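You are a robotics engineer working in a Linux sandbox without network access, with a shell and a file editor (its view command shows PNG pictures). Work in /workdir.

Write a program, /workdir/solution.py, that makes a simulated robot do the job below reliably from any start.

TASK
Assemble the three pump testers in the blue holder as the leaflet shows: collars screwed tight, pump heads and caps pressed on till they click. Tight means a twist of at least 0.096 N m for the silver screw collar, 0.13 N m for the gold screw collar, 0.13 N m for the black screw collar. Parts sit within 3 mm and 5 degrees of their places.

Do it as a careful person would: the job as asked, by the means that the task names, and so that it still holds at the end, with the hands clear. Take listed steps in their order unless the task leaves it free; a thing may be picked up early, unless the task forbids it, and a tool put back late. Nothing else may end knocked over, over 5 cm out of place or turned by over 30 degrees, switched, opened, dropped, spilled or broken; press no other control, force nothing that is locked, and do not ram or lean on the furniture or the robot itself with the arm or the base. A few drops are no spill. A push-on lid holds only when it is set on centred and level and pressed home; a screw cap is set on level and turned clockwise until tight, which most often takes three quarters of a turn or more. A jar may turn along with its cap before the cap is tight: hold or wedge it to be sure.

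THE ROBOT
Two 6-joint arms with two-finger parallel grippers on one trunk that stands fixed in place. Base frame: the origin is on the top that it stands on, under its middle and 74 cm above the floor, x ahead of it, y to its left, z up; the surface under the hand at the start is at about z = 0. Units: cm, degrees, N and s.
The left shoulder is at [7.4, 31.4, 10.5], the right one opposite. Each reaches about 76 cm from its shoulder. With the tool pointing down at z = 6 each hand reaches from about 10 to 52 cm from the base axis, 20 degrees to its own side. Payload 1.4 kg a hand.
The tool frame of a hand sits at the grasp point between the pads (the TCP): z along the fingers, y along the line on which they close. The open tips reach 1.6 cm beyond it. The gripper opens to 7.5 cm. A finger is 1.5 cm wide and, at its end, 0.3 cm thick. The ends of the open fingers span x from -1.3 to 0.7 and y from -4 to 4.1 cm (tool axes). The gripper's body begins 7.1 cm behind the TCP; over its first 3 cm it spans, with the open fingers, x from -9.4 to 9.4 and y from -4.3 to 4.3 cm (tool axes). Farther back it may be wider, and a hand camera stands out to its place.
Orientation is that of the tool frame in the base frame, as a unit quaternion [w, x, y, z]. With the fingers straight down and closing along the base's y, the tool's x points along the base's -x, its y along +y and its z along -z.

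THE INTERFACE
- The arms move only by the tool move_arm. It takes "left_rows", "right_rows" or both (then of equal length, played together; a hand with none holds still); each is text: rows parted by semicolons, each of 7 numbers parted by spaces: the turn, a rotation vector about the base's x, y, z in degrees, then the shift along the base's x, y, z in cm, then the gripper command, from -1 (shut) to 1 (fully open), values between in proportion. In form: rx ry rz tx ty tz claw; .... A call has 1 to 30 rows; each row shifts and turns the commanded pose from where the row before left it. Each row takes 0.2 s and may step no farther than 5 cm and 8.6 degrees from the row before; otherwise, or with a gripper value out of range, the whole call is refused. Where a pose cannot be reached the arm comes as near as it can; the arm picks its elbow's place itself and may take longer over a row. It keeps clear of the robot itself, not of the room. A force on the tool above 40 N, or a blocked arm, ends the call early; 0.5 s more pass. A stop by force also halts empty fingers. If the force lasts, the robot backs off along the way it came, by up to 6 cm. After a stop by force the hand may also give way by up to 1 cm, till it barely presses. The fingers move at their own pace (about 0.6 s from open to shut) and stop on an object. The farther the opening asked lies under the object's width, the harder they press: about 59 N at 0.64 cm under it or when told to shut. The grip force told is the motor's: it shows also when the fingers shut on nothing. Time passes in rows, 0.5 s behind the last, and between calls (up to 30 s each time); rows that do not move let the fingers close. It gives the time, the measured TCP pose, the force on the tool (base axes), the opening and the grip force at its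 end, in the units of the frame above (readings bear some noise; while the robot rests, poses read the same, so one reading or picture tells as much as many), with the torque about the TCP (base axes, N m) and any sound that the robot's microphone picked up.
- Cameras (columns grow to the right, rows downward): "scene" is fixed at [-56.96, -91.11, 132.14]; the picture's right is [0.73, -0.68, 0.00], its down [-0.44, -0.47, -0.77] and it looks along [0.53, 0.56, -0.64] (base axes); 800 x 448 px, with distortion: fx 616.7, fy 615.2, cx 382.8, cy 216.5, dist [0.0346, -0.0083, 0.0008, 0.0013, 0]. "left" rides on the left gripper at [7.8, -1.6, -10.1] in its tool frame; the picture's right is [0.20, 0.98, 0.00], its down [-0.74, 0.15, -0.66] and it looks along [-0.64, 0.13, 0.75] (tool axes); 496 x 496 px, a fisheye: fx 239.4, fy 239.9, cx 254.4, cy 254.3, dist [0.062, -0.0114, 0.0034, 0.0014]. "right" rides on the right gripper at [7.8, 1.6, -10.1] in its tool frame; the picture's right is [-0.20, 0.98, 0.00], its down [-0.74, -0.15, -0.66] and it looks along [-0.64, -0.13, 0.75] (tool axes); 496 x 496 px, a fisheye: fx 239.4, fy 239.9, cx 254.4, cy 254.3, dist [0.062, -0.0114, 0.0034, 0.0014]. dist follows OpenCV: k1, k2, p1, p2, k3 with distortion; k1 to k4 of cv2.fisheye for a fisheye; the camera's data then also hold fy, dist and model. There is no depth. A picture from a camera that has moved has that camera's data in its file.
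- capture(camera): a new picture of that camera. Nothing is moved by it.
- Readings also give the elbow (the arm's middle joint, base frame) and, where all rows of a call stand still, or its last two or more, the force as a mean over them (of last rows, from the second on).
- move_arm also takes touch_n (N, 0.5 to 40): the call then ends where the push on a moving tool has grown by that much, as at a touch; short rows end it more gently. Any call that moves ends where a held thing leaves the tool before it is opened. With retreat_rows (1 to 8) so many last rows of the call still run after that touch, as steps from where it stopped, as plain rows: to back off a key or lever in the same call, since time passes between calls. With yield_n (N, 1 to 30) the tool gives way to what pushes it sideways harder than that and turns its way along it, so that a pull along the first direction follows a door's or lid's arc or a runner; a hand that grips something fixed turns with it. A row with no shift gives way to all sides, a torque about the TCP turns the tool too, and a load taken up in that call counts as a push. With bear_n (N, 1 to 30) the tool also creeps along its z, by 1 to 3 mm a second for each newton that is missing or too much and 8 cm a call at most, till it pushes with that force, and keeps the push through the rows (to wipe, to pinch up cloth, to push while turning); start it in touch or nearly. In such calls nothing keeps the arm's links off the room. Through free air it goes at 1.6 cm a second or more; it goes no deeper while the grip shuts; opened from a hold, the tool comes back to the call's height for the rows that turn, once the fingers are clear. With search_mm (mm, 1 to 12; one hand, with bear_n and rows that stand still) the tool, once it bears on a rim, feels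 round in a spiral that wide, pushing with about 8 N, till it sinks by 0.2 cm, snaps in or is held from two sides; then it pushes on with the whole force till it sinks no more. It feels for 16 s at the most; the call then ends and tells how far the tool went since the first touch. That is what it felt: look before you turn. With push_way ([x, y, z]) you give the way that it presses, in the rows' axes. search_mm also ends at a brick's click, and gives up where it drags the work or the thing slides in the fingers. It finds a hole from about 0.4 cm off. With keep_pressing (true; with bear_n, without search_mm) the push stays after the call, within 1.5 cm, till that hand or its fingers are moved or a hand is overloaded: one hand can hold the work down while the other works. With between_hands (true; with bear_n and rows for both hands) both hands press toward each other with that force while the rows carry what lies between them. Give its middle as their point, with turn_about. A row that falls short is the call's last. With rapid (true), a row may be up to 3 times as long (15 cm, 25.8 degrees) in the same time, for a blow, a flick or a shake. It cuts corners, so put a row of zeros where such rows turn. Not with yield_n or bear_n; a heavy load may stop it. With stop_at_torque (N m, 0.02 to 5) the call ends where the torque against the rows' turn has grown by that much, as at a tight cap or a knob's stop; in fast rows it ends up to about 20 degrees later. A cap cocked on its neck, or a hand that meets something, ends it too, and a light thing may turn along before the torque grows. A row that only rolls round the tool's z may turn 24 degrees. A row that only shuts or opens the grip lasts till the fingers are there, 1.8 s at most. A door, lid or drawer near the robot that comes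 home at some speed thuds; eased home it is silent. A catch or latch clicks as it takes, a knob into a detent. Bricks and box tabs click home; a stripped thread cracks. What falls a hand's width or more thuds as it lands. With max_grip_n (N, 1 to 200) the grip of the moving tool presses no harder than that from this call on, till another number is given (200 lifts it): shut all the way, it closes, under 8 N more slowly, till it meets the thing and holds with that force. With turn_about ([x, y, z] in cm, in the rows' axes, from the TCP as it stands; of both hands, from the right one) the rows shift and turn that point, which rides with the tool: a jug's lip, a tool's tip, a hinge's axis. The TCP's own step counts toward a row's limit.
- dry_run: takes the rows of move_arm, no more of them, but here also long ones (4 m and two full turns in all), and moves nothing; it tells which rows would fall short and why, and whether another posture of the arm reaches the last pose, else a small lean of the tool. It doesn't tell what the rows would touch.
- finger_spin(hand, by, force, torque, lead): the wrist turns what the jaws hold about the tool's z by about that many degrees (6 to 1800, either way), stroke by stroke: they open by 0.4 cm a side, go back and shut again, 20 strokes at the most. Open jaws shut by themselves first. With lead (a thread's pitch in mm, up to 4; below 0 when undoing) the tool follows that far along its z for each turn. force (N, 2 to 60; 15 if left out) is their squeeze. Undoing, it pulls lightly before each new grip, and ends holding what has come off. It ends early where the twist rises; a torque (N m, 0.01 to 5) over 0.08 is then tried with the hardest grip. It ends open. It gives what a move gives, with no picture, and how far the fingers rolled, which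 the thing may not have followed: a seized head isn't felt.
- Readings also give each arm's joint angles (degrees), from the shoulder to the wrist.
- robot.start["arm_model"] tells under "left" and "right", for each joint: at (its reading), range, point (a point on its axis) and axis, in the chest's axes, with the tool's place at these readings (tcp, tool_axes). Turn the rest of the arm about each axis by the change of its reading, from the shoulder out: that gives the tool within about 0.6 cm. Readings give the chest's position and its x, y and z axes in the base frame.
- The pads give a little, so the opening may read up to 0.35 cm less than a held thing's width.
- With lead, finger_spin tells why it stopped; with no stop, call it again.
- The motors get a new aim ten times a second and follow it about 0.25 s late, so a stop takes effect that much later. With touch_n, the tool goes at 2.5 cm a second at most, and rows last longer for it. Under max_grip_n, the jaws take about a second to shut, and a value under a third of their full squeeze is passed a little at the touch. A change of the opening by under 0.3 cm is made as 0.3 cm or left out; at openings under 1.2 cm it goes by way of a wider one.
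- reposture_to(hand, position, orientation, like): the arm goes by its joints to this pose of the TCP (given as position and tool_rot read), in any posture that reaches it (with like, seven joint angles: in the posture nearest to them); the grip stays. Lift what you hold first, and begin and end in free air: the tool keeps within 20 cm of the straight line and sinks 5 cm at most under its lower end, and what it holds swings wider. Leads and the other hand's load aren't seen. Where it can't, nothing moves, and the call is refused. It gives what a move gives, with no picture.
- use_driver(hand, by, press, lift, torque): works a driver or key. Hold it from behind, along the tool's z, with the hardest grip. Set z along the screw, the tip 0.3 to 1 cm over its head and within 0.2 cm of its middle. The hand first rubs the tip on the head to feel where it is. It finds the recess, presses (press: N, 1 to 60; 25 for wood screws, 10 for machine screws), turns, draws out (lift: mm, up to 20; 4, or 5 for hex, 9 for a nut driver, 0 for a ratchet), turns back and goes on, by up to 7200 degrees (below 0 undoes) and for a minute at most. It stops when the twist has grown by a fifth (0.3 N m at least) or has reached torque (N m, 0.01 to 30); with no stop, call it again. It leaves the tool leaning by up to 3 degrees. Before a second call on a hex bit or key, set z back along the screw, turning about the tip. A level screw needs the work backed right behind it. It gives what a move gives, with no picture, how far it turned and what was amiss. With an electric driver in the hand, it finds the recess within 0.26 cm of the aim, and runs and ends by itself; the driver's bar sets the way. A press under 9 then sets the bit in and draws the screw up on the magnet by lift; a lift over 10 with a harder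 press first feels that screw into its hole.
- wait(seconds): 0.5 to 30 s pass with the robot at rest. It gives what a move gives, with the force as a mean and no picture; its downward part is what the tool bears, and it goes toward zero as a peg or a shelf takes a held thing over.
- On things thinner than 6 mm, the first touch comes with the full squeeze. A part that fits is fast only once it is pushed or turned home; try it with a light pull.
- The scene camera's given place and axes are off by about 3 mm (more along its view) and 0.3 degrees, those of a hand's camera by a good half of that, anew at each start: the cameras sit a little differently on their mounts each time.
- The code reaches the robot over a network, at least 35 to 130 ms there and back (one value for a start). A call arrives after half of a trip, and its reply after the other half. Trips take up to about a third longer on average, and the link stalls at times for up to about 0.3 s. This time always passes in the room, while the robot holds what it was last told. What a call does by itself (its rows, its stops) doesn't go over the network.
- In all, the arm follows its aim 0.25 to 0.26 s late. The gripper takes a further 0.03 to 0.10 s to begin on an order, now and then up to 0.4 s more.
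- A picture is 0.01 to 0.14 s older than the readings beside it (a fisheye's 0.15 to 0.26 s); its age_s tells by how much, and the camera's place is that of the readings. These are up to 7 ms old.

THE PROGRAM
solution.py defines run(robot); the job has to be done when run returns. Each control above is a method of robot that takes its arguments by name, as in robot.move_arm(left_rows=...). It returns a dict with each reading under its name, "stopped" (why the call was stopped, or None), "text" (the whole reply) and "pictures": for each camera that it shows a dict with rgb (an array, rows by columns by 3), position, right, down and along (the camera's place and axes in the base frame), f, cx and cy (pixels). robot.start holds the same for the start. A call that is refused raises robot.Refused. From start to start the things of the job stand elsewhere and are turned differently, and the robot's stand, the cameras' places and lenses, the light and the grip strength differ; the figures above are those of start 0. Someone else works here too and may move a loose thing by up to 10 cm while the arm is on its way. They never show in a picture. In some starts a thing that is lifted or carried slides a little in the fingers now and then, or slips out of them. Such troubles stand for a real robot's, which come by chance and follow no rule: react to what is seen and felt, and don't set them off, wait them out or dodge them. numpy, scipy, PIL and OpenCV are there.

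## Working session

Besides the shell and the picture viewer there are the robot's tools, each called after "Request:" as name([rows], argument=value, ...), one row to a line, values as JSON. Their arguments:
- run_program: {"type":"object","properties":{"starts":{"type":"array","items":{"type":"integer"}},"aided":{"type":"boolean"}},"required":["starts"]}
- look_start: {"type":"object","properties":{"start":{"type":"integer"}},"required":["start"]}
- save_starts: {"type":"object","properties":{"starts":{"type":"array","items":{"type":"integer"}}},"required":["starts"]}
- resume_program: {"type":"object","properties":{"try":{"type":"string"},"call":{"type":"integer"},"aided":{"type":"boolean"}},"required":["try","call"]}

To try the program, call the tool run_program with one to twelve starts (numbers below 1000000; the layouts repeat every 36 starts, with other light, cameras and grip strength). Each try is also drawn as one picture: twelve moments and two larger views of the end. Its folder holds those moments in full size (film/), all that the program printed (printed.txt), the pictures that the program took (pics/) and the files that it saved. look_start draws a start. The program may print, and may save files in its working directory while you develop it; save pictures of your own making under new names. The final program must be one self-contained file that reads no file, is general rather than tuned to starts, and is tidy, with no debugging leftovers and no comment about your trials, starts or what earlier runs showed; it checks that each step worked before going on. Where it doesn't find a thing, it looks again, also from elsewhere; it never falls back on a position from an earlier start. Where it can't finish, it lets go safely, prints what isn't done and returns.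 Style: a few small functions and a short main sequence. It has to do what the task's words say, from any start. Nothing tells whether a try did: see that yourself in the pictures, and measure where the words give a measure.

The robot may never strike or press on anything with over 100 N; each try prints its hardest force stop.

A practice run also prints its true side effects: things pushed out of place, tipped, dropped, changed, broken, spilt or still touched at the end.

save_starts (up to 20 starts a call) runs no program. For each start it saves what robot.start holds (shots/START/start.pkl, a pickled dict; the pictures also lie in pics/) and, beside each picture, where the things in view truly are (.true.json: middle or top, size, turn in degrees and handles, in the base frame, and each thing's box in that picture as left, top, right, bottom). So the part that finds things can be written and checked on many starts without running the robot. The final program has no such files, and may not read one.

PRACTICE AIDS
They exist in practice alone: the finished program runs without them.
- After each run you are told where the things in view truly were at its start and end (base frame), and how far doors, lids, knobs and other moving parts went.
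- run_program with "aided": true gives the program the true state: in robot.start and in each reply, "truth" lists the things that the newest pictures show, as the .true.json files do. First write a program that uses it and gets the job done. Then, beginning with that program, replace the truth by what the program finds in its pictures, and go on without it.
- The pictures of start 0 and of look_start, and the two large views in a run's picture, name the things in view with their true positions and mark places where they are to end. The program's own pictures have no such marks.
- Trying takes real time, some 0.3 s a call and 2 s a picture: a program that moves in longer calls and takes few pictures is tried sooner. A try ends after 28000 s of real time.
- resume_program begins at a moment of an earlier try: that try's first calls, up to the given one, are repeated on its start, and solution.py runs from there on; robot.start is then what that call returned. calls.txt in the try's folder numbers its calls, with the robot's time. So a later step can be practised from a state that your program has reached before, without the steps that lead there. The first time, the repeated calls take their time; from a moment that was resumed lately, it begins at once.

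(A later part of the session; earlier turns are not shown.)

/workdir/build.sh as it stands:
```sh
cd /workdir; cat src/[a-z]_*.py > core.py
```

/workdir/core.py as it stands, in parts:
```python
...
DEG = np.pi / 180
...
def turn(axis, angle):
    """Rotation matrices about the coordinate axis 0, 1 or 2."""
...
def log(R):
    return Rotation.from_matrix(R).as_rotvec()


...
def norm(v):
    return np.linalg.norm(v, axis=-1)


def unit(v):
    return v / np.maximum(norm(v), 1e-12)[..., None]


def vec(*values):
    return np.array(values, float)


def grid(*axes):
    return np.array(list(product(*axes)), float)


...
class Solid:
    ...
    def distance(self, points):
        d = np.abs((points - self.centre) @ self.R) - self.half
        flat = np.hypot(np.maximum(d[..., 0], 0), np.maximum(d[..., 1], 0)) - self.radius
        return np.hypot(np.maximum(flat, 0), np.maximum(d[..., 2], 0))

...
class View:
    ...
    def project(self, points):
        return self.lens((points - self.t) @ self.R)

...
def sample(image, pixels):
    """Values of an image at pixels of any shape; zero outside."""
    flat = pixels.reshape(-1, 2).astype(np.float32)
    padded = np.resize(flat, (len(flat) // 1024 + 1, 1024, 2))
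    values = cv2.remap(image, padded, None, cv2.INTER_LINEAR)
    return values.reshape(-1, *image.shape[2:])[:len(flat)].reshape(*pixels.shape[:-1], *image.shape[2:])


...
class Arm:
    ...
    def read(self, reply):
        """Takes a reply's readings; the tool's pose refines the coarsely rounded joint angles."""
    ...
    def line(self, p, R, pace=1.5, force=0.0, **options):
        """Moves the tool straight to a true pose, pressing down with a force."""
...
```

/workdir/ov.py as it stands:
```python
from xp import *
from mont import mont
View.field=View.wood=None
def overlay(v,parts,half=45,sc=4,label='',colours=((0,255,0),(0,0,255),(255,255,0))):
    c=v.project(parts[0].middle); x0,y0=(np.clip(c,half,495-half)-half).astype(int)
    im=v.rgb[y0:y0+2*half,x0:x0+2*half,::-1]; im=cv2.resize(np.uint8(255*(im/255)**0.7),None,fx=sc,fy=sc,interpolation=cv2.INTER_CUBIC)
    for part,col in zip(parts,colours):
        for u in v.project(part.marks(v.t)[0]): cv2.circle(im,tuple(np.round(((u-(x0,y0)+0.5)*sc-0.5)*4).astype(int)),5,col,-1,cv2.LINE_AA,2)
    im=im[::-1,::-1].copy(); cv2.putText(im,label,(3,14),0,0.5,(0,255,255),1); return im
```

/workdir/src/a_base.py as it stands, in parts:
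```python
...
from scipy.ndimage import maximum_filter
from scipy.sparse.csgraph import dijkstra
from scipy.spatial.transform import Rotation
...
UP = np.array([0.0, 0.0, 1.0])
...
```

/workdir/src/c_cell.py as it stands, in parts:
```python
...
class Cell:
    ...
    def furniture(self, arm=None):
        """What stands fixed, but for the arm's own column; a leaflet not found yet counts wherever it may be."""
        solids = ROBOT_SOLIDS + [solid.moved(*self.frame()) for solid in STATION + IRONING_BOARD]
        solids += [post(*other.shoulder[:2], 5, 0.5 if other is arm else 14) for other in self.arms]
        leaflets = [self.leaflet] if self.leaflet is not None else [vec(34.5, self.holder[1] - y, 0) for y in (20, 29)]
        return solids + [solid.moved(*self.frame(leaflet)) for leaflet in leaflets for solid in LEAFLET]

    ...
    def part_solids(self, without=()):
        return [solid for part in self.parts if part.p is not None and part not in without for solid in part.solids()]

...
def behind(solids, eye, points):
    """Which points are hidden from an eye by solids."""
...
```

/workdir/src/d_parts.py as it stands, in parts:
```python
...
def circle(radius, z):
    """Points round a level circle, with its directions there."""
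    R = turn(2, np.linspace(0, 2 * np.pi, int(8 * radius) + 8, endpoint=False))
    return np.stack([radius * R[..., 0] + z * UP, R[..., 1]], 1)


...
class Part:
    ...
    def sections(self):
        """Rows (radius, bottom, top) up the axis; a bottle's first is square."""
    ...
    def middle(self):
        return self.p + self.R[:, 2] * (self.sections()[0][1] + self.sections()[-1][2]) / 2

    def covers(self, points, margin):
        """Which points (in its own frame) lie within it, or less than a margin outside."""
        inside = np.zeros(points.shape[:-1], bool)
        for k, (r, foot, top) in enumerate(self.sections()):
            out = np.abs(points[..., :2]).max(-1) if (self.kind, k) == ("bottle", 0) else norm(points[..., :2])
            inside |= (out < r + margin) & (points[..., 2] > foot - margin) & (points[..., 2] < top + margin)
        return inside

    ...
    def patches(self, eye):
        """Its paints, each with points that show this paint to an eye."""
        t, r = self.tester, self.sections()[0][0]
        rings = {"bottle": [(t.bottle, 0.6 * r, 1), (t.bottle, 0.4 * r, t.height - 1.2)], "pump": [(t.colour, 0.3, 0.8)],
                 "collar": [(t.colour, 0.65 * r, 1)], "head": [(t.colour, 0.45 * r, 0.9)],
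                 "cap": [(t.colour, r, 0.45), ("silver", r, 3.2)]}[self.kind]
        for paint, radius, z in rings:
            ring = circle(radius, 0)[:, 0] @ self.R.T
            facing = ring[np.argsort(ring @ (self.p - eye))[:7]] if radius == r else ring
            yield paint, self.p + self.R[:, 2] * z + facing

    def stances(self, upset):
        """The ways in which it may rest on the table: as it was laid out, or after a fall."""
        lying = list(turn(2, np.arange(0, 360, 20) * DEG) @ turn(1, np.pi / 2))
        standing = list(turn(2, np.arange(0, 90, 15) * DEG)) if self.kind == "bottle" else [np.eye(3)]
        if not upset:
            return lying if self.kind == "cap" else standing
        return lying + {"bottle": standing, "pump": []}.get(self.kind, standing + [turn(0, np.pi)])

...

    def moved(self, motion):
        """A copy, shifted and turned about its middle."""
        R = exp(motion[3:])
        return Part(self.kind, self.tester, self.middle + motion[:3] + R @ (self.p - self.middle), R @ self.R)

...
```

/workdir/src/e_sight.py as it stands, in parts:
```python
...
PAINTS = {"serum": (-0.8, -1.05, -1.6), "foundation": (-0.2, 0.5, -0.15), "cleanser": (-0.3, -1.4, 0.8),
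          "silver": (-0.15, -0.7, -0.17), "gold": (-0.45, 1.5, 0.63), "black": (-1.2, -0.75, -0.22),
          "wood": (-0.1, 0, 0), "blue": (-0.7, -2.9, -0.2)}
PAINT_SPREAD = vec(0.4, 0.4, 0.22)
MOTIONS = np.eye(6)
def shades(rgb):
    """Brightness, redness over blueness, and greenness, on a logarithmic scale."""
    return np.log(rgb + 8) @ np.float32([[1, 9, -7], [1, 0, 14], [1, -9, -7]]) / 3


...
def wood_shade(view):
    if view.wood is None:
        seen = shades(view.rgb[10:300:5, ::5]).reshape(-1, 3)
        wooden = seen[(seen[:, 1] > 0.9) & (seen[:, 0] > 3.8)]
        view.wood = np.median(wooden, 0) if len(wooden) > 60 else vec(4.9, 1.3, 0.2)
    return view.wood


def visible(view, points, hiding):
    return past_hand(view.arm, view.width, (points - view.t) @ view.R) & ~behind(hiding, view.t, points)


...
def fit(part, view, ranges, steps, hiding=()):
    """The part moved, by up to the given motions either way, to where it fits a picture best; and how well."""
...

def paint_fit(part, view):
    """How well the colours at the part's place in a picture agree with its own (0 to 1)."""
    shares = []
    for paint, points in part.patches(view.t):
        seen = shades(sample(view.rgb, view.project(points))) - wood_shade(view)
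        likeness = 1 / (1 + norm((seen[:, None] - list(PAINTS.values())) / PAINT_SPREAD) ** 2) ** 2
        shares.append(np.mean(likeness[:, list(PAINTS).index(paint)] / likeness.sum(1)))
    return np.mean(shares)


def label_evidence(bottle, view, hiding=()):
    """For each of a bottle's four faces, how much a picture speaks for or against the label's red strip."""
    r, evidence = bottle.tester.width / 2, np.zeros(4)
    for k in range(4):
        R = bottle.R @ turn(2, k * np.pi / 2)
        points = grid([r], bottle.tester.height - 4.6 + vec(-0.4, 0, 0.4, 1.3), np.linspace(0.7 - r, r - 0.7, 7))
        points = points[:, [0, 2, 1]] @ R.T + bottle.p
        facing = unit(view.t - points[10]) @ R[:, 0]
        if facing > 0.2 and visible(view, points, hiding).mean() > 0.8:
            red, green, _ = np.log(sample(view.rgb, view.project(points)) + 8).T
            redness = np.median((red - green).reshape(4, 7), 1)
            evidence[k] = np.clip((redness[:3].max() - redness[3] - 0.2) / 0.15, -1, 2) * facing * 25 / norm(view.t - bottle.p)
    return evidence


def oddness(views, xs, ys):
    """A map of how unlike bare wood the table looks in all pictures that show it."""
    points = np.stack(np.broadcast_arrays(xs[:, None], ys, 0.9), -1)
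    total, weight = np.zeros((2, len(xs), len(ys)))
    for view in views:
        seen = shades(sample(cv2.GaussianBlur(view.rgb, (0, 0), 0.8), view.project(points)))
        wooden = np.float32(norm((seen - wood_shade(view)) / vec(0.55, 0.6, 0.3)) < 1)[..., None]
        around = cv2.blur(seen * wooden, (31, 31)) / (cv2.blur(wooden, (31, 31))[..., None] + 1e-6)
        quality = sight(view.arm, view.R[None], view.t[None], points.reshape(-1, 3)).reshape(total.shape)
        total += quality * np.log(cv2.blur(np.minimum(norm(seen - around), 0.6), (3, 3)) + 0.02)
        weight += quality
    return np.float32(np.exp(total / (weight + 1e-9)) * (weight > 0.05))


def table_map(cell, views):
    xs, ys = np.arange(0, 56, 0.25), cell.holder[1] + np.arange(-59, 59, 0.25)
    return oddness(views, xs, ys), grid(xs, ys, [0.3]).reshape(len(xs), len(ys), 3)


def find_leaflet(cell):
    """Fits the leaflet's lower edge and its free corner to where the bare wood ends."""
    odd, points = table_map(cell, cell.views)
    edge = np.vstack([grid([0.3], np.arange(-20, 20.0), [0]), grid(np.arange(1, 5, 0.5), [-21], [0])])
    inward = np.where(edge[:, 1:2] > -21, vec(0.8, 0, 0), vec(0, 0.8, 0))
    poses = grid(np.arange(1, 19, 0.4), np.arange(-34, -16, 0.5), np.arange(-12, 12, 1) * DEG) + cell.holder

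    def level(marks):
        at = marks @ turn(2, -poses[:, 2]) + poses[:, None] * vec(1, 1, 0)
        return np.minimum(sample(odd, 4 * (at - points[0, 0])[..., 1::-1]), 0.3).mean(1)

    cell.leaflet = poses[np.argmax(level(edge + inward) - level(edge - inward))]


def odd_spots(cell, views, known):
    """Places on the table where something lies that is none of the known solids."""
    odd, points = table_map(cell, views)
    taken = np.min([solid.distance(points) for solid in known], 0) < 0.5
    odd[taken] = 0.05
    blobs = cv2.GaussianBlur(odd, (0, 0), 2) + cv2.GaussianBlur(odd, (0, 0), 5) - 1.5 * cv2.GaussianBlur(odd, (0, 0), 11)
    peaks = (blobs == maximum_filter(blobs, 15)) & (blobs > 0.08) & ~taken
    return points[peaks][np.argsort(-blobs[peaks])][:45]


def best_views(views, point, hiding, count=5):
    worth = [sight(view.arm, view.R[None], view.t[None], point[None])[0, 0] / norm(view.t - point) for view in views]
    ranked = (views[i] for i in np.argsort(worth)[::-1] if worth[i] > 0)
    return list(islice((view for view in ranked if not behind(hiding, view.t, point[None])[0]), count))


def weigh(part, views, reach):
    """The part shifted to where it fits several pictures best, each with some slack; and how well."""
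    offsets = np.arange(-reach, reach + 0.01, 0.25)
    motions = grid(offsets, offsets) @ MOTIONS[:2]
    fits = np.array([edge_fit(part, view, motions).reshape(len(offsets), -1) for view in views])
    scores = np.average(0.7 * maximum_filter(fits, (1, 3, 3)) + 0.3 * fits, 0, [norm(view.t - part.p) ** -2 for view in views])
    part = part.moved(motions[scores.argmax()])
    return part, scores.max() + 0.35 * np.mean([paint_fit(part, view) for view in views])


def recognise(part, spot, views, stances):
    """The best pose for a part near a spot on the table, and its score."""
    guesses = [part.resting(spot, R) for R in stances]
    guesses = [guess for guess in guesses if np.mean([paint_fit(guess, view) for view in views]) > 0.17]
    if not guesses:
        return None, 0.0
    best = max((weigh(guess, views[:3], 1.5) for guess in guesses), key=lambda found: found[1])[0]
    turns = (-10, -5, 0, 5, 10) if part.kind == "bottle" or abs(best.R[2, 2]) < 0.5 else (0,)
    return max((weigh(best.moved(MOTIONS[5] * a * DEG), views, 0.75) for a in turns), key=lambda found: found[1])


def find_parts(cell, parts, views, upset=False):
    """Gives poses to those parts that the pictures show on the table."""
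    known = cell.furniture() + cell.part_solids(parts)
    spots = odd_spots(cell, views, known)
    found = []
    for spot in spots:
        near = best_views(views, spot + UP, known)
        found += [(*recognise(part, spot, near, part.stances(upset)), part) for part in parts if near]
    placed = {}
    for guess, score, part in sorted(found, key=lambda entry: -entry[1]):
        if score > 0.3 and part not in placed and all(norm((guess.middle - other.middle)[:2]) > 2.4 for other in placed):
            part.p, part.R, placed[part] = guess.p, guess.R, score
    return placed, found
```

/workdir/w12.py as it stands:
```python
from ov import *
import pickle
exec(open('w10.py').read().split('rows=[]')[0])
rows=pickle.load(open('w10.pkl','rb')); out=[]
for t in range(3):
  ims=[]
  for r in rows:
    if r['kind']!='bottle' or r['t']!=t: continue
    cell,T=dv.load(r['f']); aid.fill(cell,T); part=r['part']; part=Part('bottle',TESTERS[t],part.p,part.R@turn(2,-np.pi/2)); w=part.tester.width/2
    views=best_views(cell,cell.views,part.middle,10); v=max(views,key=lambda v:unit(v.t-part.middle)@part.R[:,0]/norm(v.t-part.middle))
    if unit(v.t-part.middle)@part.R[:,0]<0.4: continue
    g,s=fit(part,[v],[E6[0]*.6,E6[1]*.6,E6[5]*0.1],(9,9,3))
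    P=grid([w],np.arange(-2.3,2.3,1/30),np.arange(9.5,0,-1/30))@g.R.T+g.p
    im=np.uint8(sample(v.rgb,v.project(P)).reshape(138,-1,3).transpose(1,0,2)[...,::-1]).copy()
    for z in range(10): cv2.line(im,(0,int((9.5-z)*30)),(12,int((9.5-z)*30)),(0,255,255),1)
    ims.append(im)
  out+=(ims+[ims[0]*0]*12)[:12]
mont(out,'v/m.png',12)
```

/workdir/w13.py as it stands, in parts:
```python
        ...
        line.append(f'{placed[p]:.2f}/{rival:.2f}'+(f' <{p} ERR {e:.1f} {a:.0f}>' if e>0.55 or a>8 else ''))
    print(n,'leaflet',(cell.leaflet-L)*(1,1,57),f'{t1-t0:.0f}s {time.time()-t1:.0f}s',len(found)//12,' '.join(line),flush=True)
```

View /workdir/v/m.png

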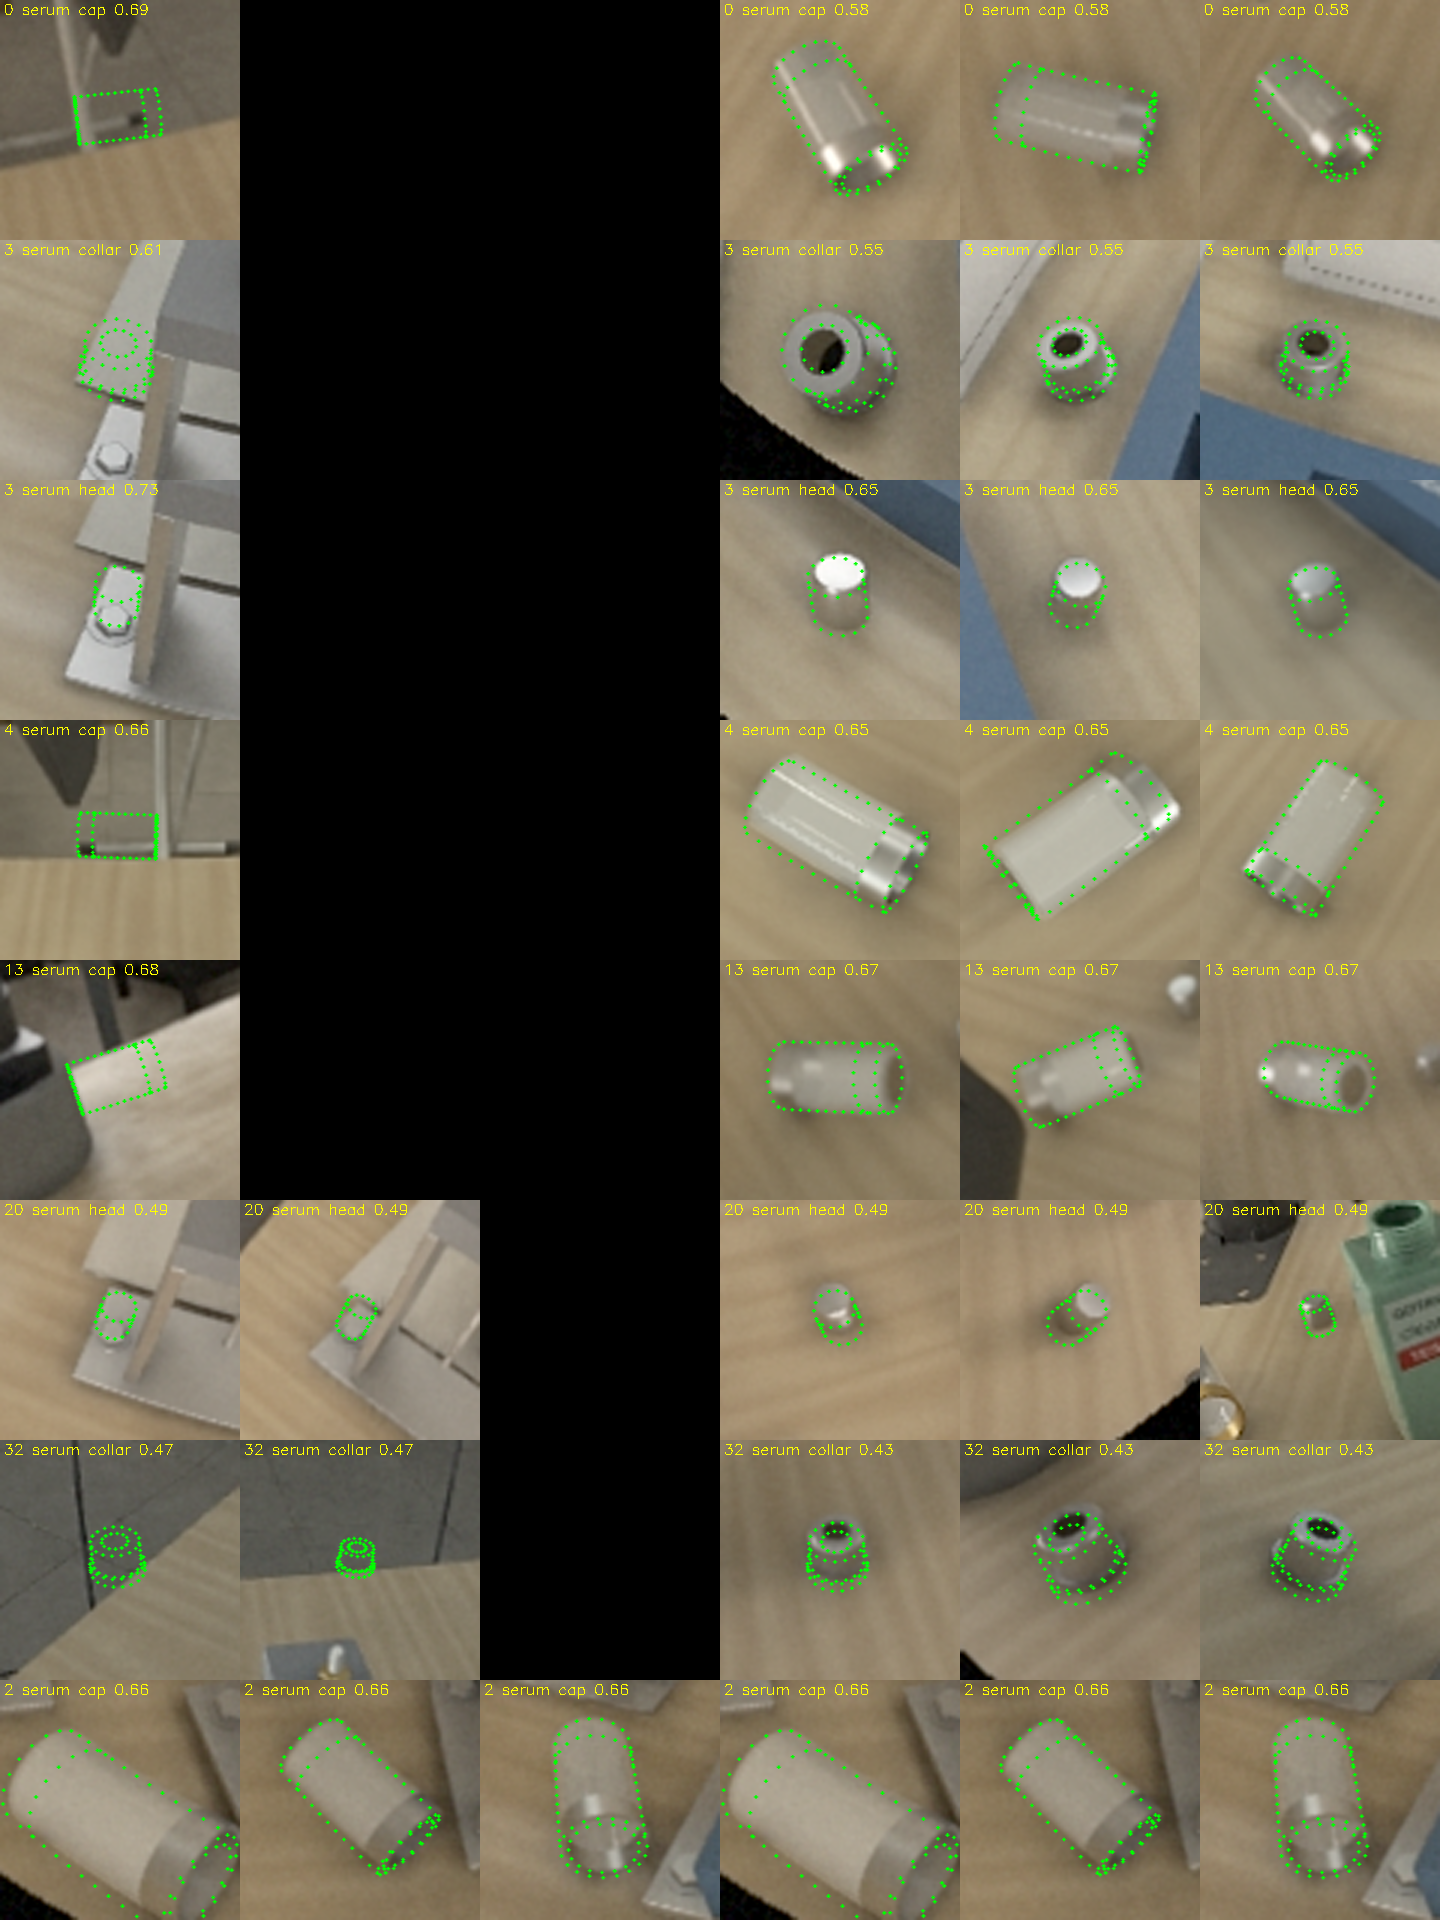

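View /workdir/v/back.png

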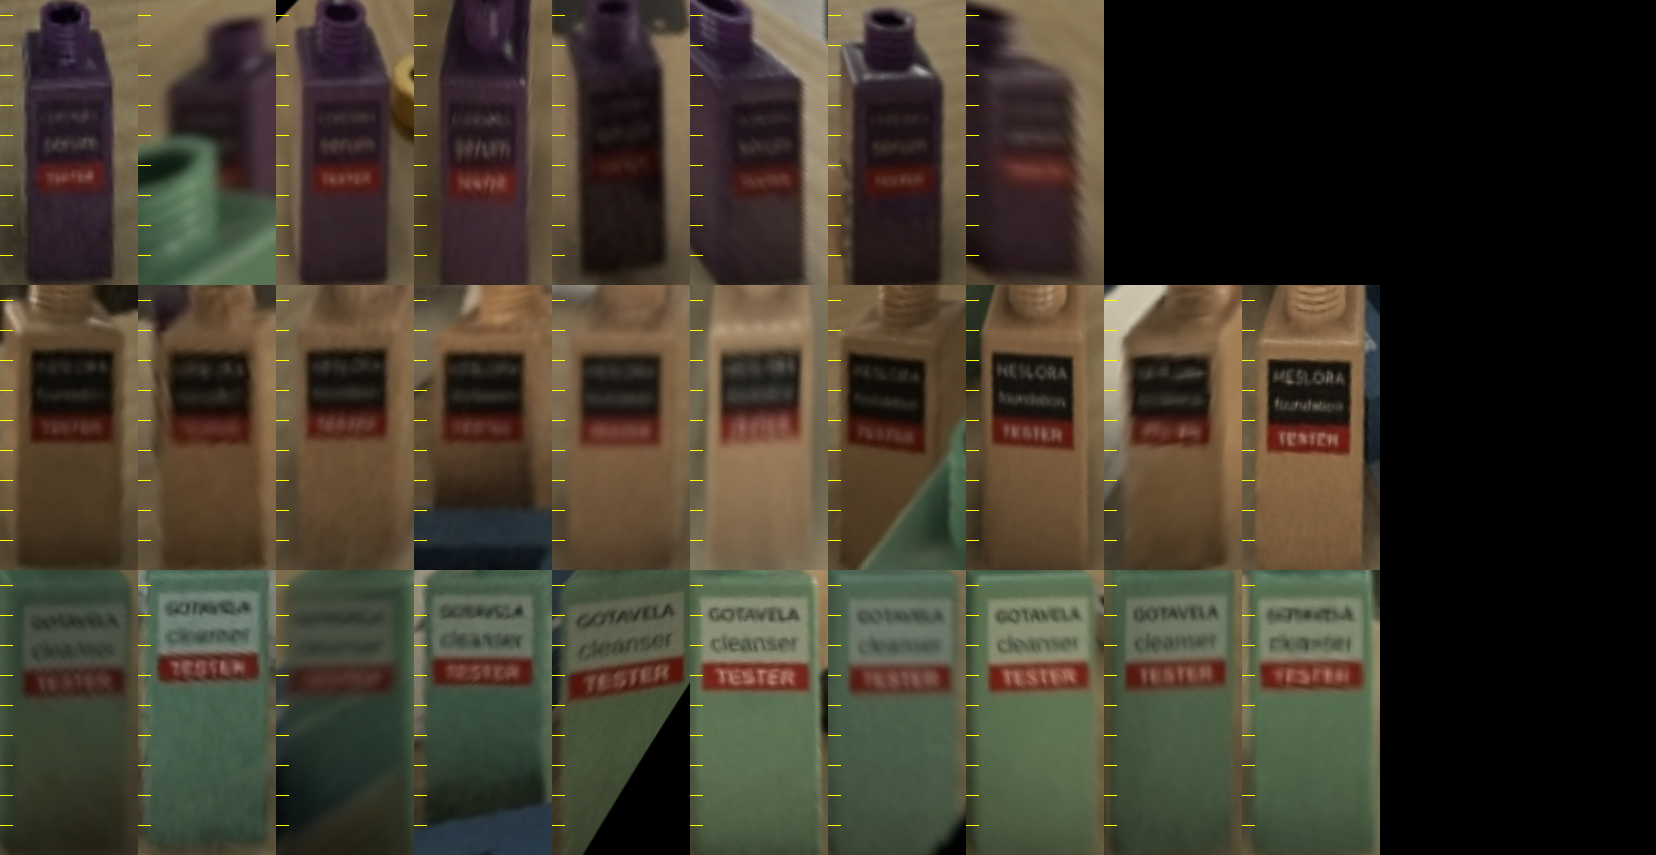

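```bash
cd /workdir; sed -i 's/fit(part,\[v\],/fit(part,v,/' w12.py; python w12.py; cp v/m.png v/back.png
python - <<'E'
s=open('src/e_sight.py').read()
s=s.replace("grid([0.3], np.arange(-20, 20.0), [0]), grid(np.arange(1, 5, 0.5), [-21], [0])","grid([-1.5], np.arange(-20, 20.0), [0]), grid(np.arange(0, 4, 0.5), [-21.7], [0])")
s=s.replace("np.arange(1, 19, 0.4), np.arange(-34, -16, 0.5)","np.arange(2, 20, 0.4), np.arange(-33, -16, 0.5)")
s=s.replace("xs, ys = np.arange(0, 56, 0.25), cell.holder[1] + np.arange(-59, 59, 0.25)","xs, ys = np.arange(2, 56, 0.25), cell.holder[1] + np.arange(-58, 57, 0.25)")
s=s.replace('''    taken = np.min([solid.distance(points) for solid in known], 0) < 0.5
''','''    taken = np.min([solid.distance(points) for solid in known], 0) < 0.9
''')
s=s.replace('''    return part, scores.max() + 0.35 * np.mean([paint_fit(part, view) for view in views])''','''    return part, (scores.max() + 0.4 * np.mean([paint_fit(part, view) for view in views])) * (1 - 0.3 / len(views))''')
old=s[s.index("def label_evidence"):s.index("def oddness")]
new='''def label_evidence(bottle, view, hiding):
    """How much a picture speaks for the labels, with their red strips, being on the bottle's x faces."""
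    r, evidence = bottle.tester.width / 2, 0.0
    strips = grid(bottle.tester.height - 4.6 + vec(-0.4, 0, 0.4, 1.3), np.linspace(0.7 - r, r - 0.7, 7), [r])[:, ::-1]
    for k, R in enumerate(bottle.R @ turn(2, np.arange(4) * np.pi / 2)):
        points = strips @ R.T + bottle.p
        facing = unit(view.t - points[10]) @ R[:, 0]
        if facing > 0.2 and visible(view, points, hiding).mean() > 0.8:
            red, green, _ = np.log(sample(view.rgb, view.project(points)) + 8).T
            redness = np.median((red - green).reshape(4, 7), 1)
            evidence += (-1) ** k * facing * np.clip((redness[:3].max() - redness[3] - 0.2) / 0.15, -1, 2)
    return evidence


def band_evidence(cap, view, hiding):
    """How much a picture speaks for the band round the cap's open end being where its pose has it."""
    ring = circle(cap.sections()[0][0], 0)[:, 0] @ cap.R.T
    facing = ring[np.argsort(ring @ (cap.p - view.t))[:7]]
    points = cap.p + facing + vec(0.55, 1.5, 3.5, 4.45)[:, None, None] * cap.R[:, 2]
    if visible(view, points.reshape(-1, 3), hiding).mean() < 0.9:
        return 0.0
    steps = np.minimum(norm(np.diff(shades(sample(view.rgb, view.project(points))), axis=0)), 0.8).mean(1)
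    return 8 * (steps[0] - steps[2]) * norm(np.cross(unit(view.t - cap.middle), cap.R[:, 2])) ** 4


def orient(cell, part, views):
    """Settles which faces of a bottle bear the labels, or which end of a cap is open; gives how sure that is."""
    test = {"bottle": label_evidence, "cap": band_evidence}.get(part.kind)
    hiding, evidence = cell.furniture() + cell.part_solids([part]), 0.0
    for view in best_views(views, part.middle, hiding, 8) if test else ():
        seen, score = fit(part, view, 0.6 * MOTIONS[:2], (9, 9), hiding)
        evidence += test(seen, view, hiding) * np.clip(3 * score, 0, 1) * 25 / norm(view.t - part.p)
    if evidence < 0:
        part.go(part.moved(np.r_[0, 0, 0, part.R[:, 2] * np.pi / 2 if part.kind == "bottle" else part.R[:, 0] * np.pi]))
    return abs(evidence) if test else np.inf


'''
s=s.replace(old,new)
s=s.replace('''            part.p, part.R, placed[part] = guess.p, guess.R, score''','''            part.go(guess)
            placed[part] = score''')
s=s.replace("if score > 0.3 and part not","if score > 0.3 and not behind(known, None, guess.middle[None])[0] and part not")
open('src/e_sight.py','w').write(s)
s=open('src/d_parts.py').read()
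s=s.replace('''            yield paint, self.p + self.R[:, 2] * z + facing
''','''            yield paint, self.p + self.R[:, 2] * z + facing
        if self.kind != "bottle":
            ring = circle(r + 0.9, 0)[:, 0] + self.middle * vec(1, 1, 0)
            yield "wood", ring[~self.covers((ring + np.arange(0, 6, 0.5)[:, None, None] * unit(eye - ring) - self.p) @ self.R, 0.3).any(0)]
''')
s=s.replace('''    def moved(self, motion):''','''    def go(self, other):
        self.p, self.R = other.p, other.R

    def moved(self, motion):''')
open('src/d_parts.py','w').write(s)
s=open('src/e_sight.py').read()
s=s.replace('''    for paint, points in part.patches(view.t):
''','''    for paint, points in part.patches(view.t):
        if not len(points): continue
''')
open('src/e_sight.py','w').write(s)
s=open('w13.py').read()
old=s[s.index("        e=norm("):s.index("        rival")]
new='''        ev=orient(cell,p,cell.views); e=norm(p.middle-q.middle); a=np.arccos(np.clip(p.R[:,2]@q.R[:,2],-1,1))/DEG
        if p.kind=='bottle': a=np.arccos(min(1,abs(p.R[:,0]@q.R[:,1])))/DEG
        if ev<99: line.append(f'[{ev:.1f}]')
'''
open('w13.py','w').write(s.replace(old,new))
E
sh build.sh; python w13.py 0 1 2 3 4 6 7 8 > o1.txt & python w13.py 13 15 19 20 25 31 32 33 > o2.txt; wait; cat o1.txt o2.txt
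```

```text
0 leaflet [-0.11 -0.16  0.06] 1s 28s 44 [1.4] 0.59/0.32 [3.5] 0.58/0.29 [6.8] 0.70/0.30 0.54/0.55 0.83/0.61 0.85/0.61 0.66/0.64 0.83/0.66 0.76/0.66 [6.4] 0.59/0.54 [7.9] 0.47/0.53 [14.2] 0.60/0.54 <cleanser cap ERR 0.1 92>
1 leaflet [ 0.49 -0.24 -2.11] 1s 25s 45 [4.9] 0.80/0.40 [1.5] 0.55/0.36 [5.7] 0.76/0.27 0.68/0.52 0.72/0.55 0.76/0.55 0.65/0.69 0.84/0.73 0.84/0.73 [9.1] 0.70/0.63 [17.5] 0.72/0.67 [14.4] 0.79/0.67
2 leaflet [-0.01 -0.1   1.1 ] 1s 26s 44 [8.0] 0.79/0.39 [8.0] 0.62/0.19 [7.5] 0.75/0.27 0.56/0.54 0.79/0.61 0.86/0.61 0.56/0.72 0.80/0.74 0.78/0.74 [5.9] 0.64/0.66 [20.2] 0.66/0.70 [17.9] 0.76/0.70
3 leaflet [-0.   -0.13 -1.14] 1s 23s 44 [3.5] 0.52/0.35 <serum bottle ERR 1.2 4> [1.8] 0.58/0.31 [1.2] 0.78/0.32 0.57/0.50 0.73/0.57 0.83/0.57 0.66/0.68 0.86/0.68 0.80/0.67 [8.3] 0.67/0.62 [8.6] 0.70/0.62 [3.7] 0.57/0.50 <cleanser cap ERR 0.6 1>
4 leaflet [-0.3   0.4   0.16] 1s 23s 45 [4.5] 0.60/0.42 [4.4] 0.57/0.24 [6.1] 0.71/0.17 0.57/0.50 0.73/0.55 0.56/0.55 0.67/0.75 0.75/0.78 0.88/0.78 [6.5] 0.64/0.58 [17.1] 0.75/0.58 [3.9] 0.52/0.52
6 leaflet [ 0.1  -0.87  0.9 ] 1s 24s 39 [4.8] 0.65/0.34 [0.6] 0.58/0.26 [3.3] 0.74/0.37 0.61/0.49 0.70/0.55 0.78/0.55 0.54/0.69 0.88/0.69 0.73/0.62 [16.7] 0.66/0.64 [15.6] 0.73/0.64 [7.8] 0.63/0.55
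7 leaflet [-0.    0.07 -0.89] 1s 26s 45 [2.1] 0.65/0.34 [6.1] 0.72/0.31 [2.3] 0.74/0.41 0.69/0.55 0.71/0.55 0.83/0.55 0.50/0.61 0.74/0.63 0.73/0.63 [3.5] 0.69/0.61 [23.5] 0.80/0.61 [8.2] 0.68/0.57
8 leaflet [ 0.3  -0.6  -0.08] 1s 27s 45 [3.1] 0.67/0.40 [5.8] 0.46/0.23 <foundation bottle ERR 0.4 16> [1.6] 0.67/0.29 0.53/0.50 0.74/0.53 0.71/0.53 0.54/0.74 0.92/0.75 0.81/0.75 [8.8] 0.64/0.61 [20.1] 0.62/0.64 [17.9] 0.71/0.64
13 leaflet [-0.2   0.17 -1.07] 1s 23s 43 [4.4] 0.79/0.41 [0.6] 0.65/0.34 [8.5] 0.70/0.35 0.61/0.50 0.62/0.58 0.83/0.58 0.68/0.71 0.79/0.73 0.79/0.73 [4.0] 0.68/0.61 [7.5] 0.61/0.61 [6.5] 0.59/0.50
15 leaflet [-0.5  -0.03  0.98] 1s 24s 44 [2.3] 0.76/0.39 [2.0] 0.63/0.29 [7.8] 0.78/0.29 0.66/0.56 0.82/0.63 0.80/0.63 0.63/0.64 0.80/0.64 0.71/0.63 [9.2] 0.69/0.63 [21.4] 0.75/0.63 [14.8] 0.58/0.54
19 leaflet [-0.2   0.    0.08] 1s 25s 45 [0.0] 0.54/0.34 <serum bottle ERR 0.2 89> [2.9] 0.60/0.28 [7.0] 0.82/0.28 0.58/0.53 0.79/0.59 0.73/0.59 0.75/0.74 0.84/0.80 0.91/0.80 [5.0] 0.69/0.62 [10.7] 0.69/0.72 [22.5] 0.81/0.72
20 leaflet [-0.2  -0.5  -0.08] 1s 23s 45 [1.6] 0.73/0.30 [5.3] 0.64/0.31 [8.9] 0.71/0.33 0.61/0.51 0.75/0.56 0.60/0.56 0.53/0.71 0.88/0.71 0.69/0.64 [3.3] 0.60/0.58 [8.7] 0.59/0.64 [6.4] 0.72/0.64
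25 leaflet [-0.1   0.   -0.05] 1s 23s 45 [1.3] 0.54/0.41 <serum bottle ERR 0.8 3> [5.3] 0.62/0.32 [6.2] 0.69/0.35 0.60/0.53 0.85/0.63 0.74/0.63 0.60/0.62 0.73/0.66 0.80/0.66 [8.6] 0.66/0.53 [6.6] 0.52/0.51 [14.8] 0.56/0.48
31 leaflet [-0.2  0.  -0. ] 1s 23s 44 [3.3] 0.73/0.42 [5.0] 0.56/0.28 [6.7] 0.73/0.24 0.69/0.56 0.57/0.56 0.57/0.50 0.64/0.70 0.83/0.73 0.84/0.73 [14.2] 0.67/0.65 [2.3] 0.67/0.65 [33.6] 0.71/0.56
32 leaflet [ 0.2  -0.23 -0.1 ] 1s 25s 44 [1.9] 0.79/0.40 [4.5] 0.64/0.34 [2.7] 0.73/0.32 0.48/0.56 0.81/0.61 0.85/0.61 0.62/0.66 0.74/0.71 0.79/0.71 [1.8] 0.73/0.58 [28.4] 0.75/0.58 [6.6] 0.64/0.51
33 leaflet [-0.11 -0.5   1.05] 1s 28s 44 [5.6] 0.67/0.40 <serum bottle ERR 1.2 2> [8.7] 0.61/0.31 [3.6] 0.76/0.32 0.64/0.54 0.72/0.54 0.65/0.54 0.48/0.68 0.83/0.73 0.85/0.73 [3.6] 0.65/0.57 [18.7] 0.60/0.63 [14.2] 0.73/0.63
```

View /workdir/v/back.png

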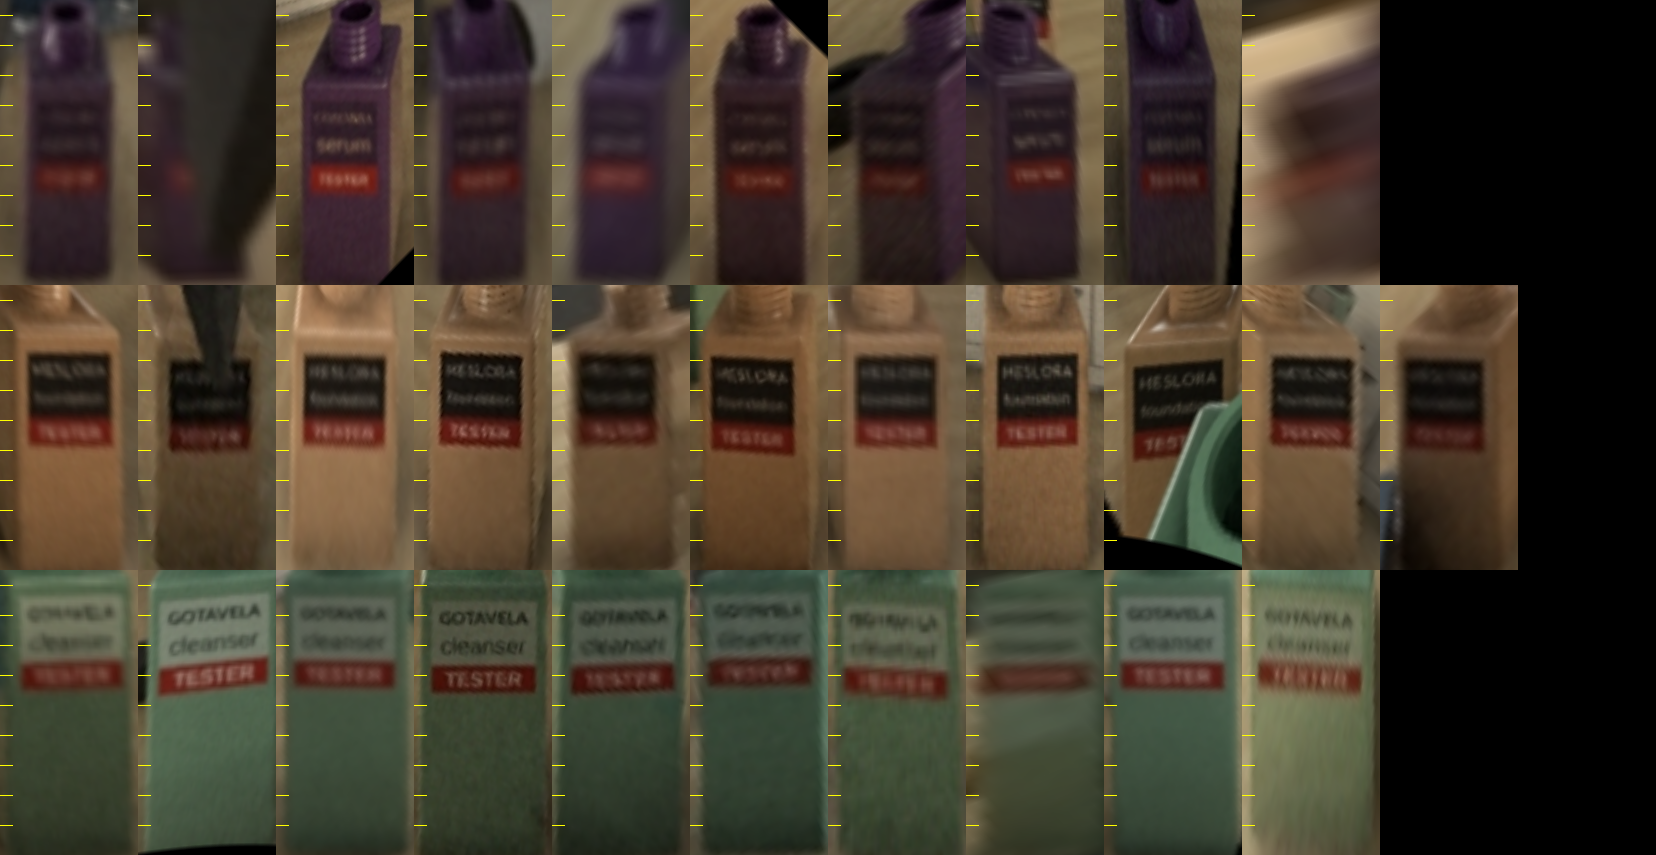

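```bash
cd /workdir; python - <<'E'
s=open('src/e_sight.py').read()
old=s[s.index("def paint_fit"):s.index("def label_evidence")]
new='''def paint_share(view, paint, points):
    seen = shades(sample(view.rgb, view.project(points))) - wood_shade(view)
    likeness = 1 / (1 + norm((seen[:, None] - list(PAINTS.values())) / PAINT_SPREAD) ** 2) ** 2
    return np.mean(likeness[:, list(PAINTS).index(paint)] / likeness.sum(1))


def paint_fit(part, view):
    """How well a picture shows the part's own colours at its place, and wood beside it (0 to 1)."""
    own = np.prod([paint_share(view, *patch) ** 0.5 for patch in part.patches(view.t)])
    ring = circle(part.sections()[0][0] + 1.2, 0)[:, 0] + part.middle * vec(1, 1, 0)
    return own * (0.65 + 0.35 * paint_share(view, "wood", ring[np.argsort(norm(ring - view.t))[:len(ring) // 2]]))


'''
s=s.replace(old,new)
s=s.replace("for view in views]) > 0.17]","for view in views[:3]]) > 0.12]")
s=s.replace("scores.max() + 0.4 * np.mean","scores.max() + 0.45 * np.mean")
old=s[s.index("def find_parts"):]
new='''def find_parts(cell, parts, views, upset=False):
    """Gives poses to those parts that the pictures show on the table."""
    known, found, places = cell.furniture() + cell.part_solids(parts), [], []
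    for spot in odd_spots(cell, views, known):
        near = best_views(views, spot + UP, known)
        found += [(*recognise(part, spot, near, part.stances(upset)), part) for part in parts if near]
    found = [entry for entry in found if entry[1] > 0.25 and not behind(known, None, entry[0].middle[None])[0]]
    for guess, score, part in sorted(found, key=lambda entry: -entry[1]):
        place = next((place for place in places if norm(guess.middle - next(iter(place.values()))[0].middle) < 3), None)
        if place is None:
            places.append(place := {})
        place.setdefault(part, (guess, score))
    scores = np.array([[place.get(part, (None, 0))[1] for place in places] for part in parts])
    placed={}
    for i, j in zip(*linear_sum_assignment(scores, maximize=True)):
        if scores[i, j] > 0.3:
            parts[i].go(places[j][parts[i]][0])
            placed[parts[i]]=scores[i,j], scores[i,j]-(scores[range(len(parts)),linear_sum_assignment(scores, maximize=True)[1]].sum()-(lambda S:S[linear_sum_assignment(S, maximize=True)].sum())(np.where((np.arange(len(parts))[:,None]==i)&(np.arange(len(places))==j),0,scores)))
    return placed, found
'''
s=s.replace(old,new)
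open('src/e_sight.py','w').write(s)
s=open('src/d_parts.py').read()
old=s[s.index('''        if self.kind != "bottle":
            ring = circle(r + 0.9'''):s.index("    def stances")]
s=s.replace(old,"\n")
s=s.replace('''"pump": [(t.colour, 0.3, 0.8)],
                 "collar": [(t.colour, 0.65 * r, 1)], "head": [(t.colour, 0.45 * r, 0.9)],''','''
                 "pump": [(t.colour, 0.3, 0.8), ("silver", 0.3, -1)],
                 "collar": [(t.colour, 0.65 * r, 0.6), (t.colour, 0.8 * r, 1.6)],
                 "head": [(t.colour, 0.45 * r, 0.6), (t.colour, 0.45 * r, 1.4)],''').replace("1.2)], \n","1.2)],\n")
open('src/d_parts.py','w').write(s)
s=open('src/a_base.py').read()
s=s.replace("from scipy.sparse","from scipy.optimize import linear_sum_assignment\nfrom scipy.sparse")
open('src/a_base.py','w').write(s)
s=open('w13.py').read()
old=s[s.index("        rival"):s.index("    print(n,")]
s=s.replace(old,'''        line.append(f'{placed[p][0]:.2f}/{placed[p][0]-placed[p][1]:.2f}'+(f' <{p} ERR {e:.1f} {a:.0f}>' if e>0.55 or a>8 else ''))
''')
open('w13.py','w').write(s)
E
sh build.sh; python w13.py 0 1 2 3 4 6 7 8 > o1.txt & python w13.py 13 15 19 20 25 31 32 33 > o2.txt; wait; cat o1.txt o2.txt
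```

```text
0 leaflet [-0.11 -0.16  0.06] 1s 11s 3 [1.4] 0.58/0.58 [3.5] 0.58/0.58 [6.8] 0.70/0.70 0.57/0.33 0.82/0.82 0.84/0.84 0.64/0.39 0.87/0.86 0.75/0.75 [6.4] 0.60/0.22 [7.9] 0.50/0.50 [14.8] 0.63/0.63 <cleanser cap ERR 0.1 87>
1 leaflet [ 0.49 -0.24 -2.11] 1s 10s 3 [4.9] 0.81/0.81 [1.6] 0.55/0.55 [5.7] 0.76/0.76 0.66/0.22 0.73/0.73 0.75/0.75 0.65/0.19 0.86/0.80 0.84/0.64 [9.1] 0.70/0.24 [17.5] 0.70/0.70 [14.4] 0.78/0.78
2 leaflet [-0.01 -0.1   1.1 ] 1s 10s 3 [8.0] 0.79/0.79 [8.0] 0.58/0.58 [7.5] 0.75/0.75 0.54/0.30 0.78/0.78 0.86/0.86 0.50/0.27 0.82/0.81 0.75/0.63 [5.9] 0.64/0.22 [20.2] 0.64/0.64 [17.9] 0.77/0.73
3 leaflet [-0.   -0.13 -1.14] 1s 11s 3 [3.5] 0.53/0.53 <serum bottle ERR 1.2 4> [1.8] 0.59/0.59 [1.2] 0.79/0.79 0.59/0.20 0.73/0.73 0.83/0.83 0.63/0.19 0.89/0.88 0.81/0.69 [8.3] 0.67/0.17 foundation cap:MISSING [7.5] 0.52/0.52
4 leaflet [-0.3   0.4   0.16] 1s 9s 3 [4.5] 0.60/0.60 [4.4] 0.55/0.55 [6.1] 0.68/0.68 0.57/0.38 0.74/0.74 0.56/0.56 0.64/0.39 0.79/0.79 0.88/0.50 [6.5] 0.64/0.27 [15.7] 0.58/0.58 [3.9] 0.46/0.35
6 leaflet [ 0.1  -0.87  0.9 ] 1s 10s 3 [4.8] 0.65/0.65 [0.6] 0.58/0.58 [3.3] 0.76/0.76 0.61/0.31 0.72/0.72 0.76/0.76 0.56/0.20 0.91/0.84 0.72/0.59 [16.7] 0.66/0.17 [16.0] 0.75/0.75 [6.5] 0.34/0.17 <cleanser cap ERR 0.1 24>
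7 leaflet [-0.    0.07 -0.89] 1s 10s 3 [2.1] 0.65/0.65 [6.1] 0.73/0.73 [2.3] 0.75/0.75 0.70/0.52 0.70/0.70 0.83/0.58 0.51/0.29 0.78/0.76 0.69/0.42 [3.5] 0.70/0.24 [23.5] 0.82/0.82 [8.2] 0.65/0.37
8 leaflet [ 0.3  -0.6  -0.08] 1s 11s 3 [3.1] 0.64/0.64 [5.8] 0.45/0.45 <foundation bottle ERR 0.4 16> [1.6] 0.66/0.66 0.46/0.06 0.75/0.75 0.68/0.36 0.47/0.00 0.93/0.91 0.79/0.59 [8.9] 0.65/0.01 [20.1] 0.63/0.63 cleanser cap:MISSING
13 leaflet [-0.2   0.17 -1.07] 1s 10s 3 [4.4] 0.80/0.80 [0.6] 0.62/0.62 [8.5] 0.68/0.68 0.61/0.35 0.65/0.65 0.82/0.82 0.65/0.38 0.84/0.73 0.79/0.37 [4.3] 0.68/0.29 <serum cap ERR 0.6 1> [7.5] 0.52/0.52 [7.0] 0.56/0.50
15 leaflet [-0.5  -0.03  0.98] 1s 10s 2 [2.3] 0.77/0.77 [2.0] 0.64/0.64 [7.8] 0.75/0.75 0.67/0.62 0.85/0.85 0.79/0.79 0.63/0.54 0.80/0.80 0.73/0.73 [9.2] 0.69/0.29 [21.4] 0.77/0.77 [13.3] 0.41/0.29 <cleanser cap ERR 0.4 12>
19 leaflet [-0.2   0.    0.08] 1s 10s 3 [0.0] 0.54/0.54 <serum bottle ERR 0.2 89> [2.9] 0.60/0.60 [7.0] 0.83/0.83 0.55/0.49 0.81/0.81 0.71/0.71 0.74/0.65 0.83/0.83 0.90/0.83 [5.0] 0.69/0.37 [10.7] 0.67/0.67 [22.5] 0.82/0.70
20 leaflet [-0.2  -0.5  -0.08] 1s 10s 2 [1.6] 0.72/0.72 [5.3] 0.64/0.64 [8.9] 0.71/0.71 0.62/0.39 0.76/0.76 0.60/0.60 0.48/0.28 0.91/0.83 0.66/0.44 [3.3] 0.61/0.18 [8.7] 0.56/0.56 [6.4] 0.66/0.66
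25 leaflet [-0.1   0.   -0.05] 1s 11s 3 [1.3] 0.46/0.46 <serum bottle ERR 0.8 2> [5.3] 0.63/0.63 [6.2] 0.68/0.68 0.60/0.31 0.88/0.88 0.73/0.38 0.54/0.21 0.76/0.76 0.80/0.48 [8.6] 0.67/0.13 foundation cap:MISSING [3.0] 0.32/0.03 <cleanser cap ERR 44.2 148>
31 leaflet [-0.2  0.  -0. ] 1s 10s 3 [3.3] 0.72/0.45 [5.0] 0.54/0.29 [6.7] 0.73/0.73 0.70/0.44 0.60/0.60 0.56/0.26 0.60/0.51 0.85/0.71 0.85/0.56 [14.2] 0.67/0.34 [2.3] 0.59/0.59 [33.6] 0.72/0.72
32 leaflet [ 0.2  -0.23 -0.1 ] 1s 10s 3 [1.9] 0.81/0.81 [4.5] 0.63/0.63 [2.7] 0.75/0.75 0.45/0.03 <serum collar ERR 29.0 0> 0.79/0.53 0.86/0.86 0.61/0.19 0.75/0.75 0.78/0.51 [1.8] 0.73/0.16 foundation cap:MISSING [6.4] 0.57/0.26
33 leaflet [-0.11 -0.5   1.05] 1s 11s 3 [5.6] 0.68/0.68 <serum bottle ERR 1.2 2> [8.7] 0.61/0.61 [3.6] 0.77/0.77 0.65/0.29 0.72/0.72 0.63/0.63 0.52/0.29 0.85/0.85 0.84/0.77 [3.6] 0.65/0.22 [18.7] 0.58/0.58 [14.2] 0.71/0.57
```

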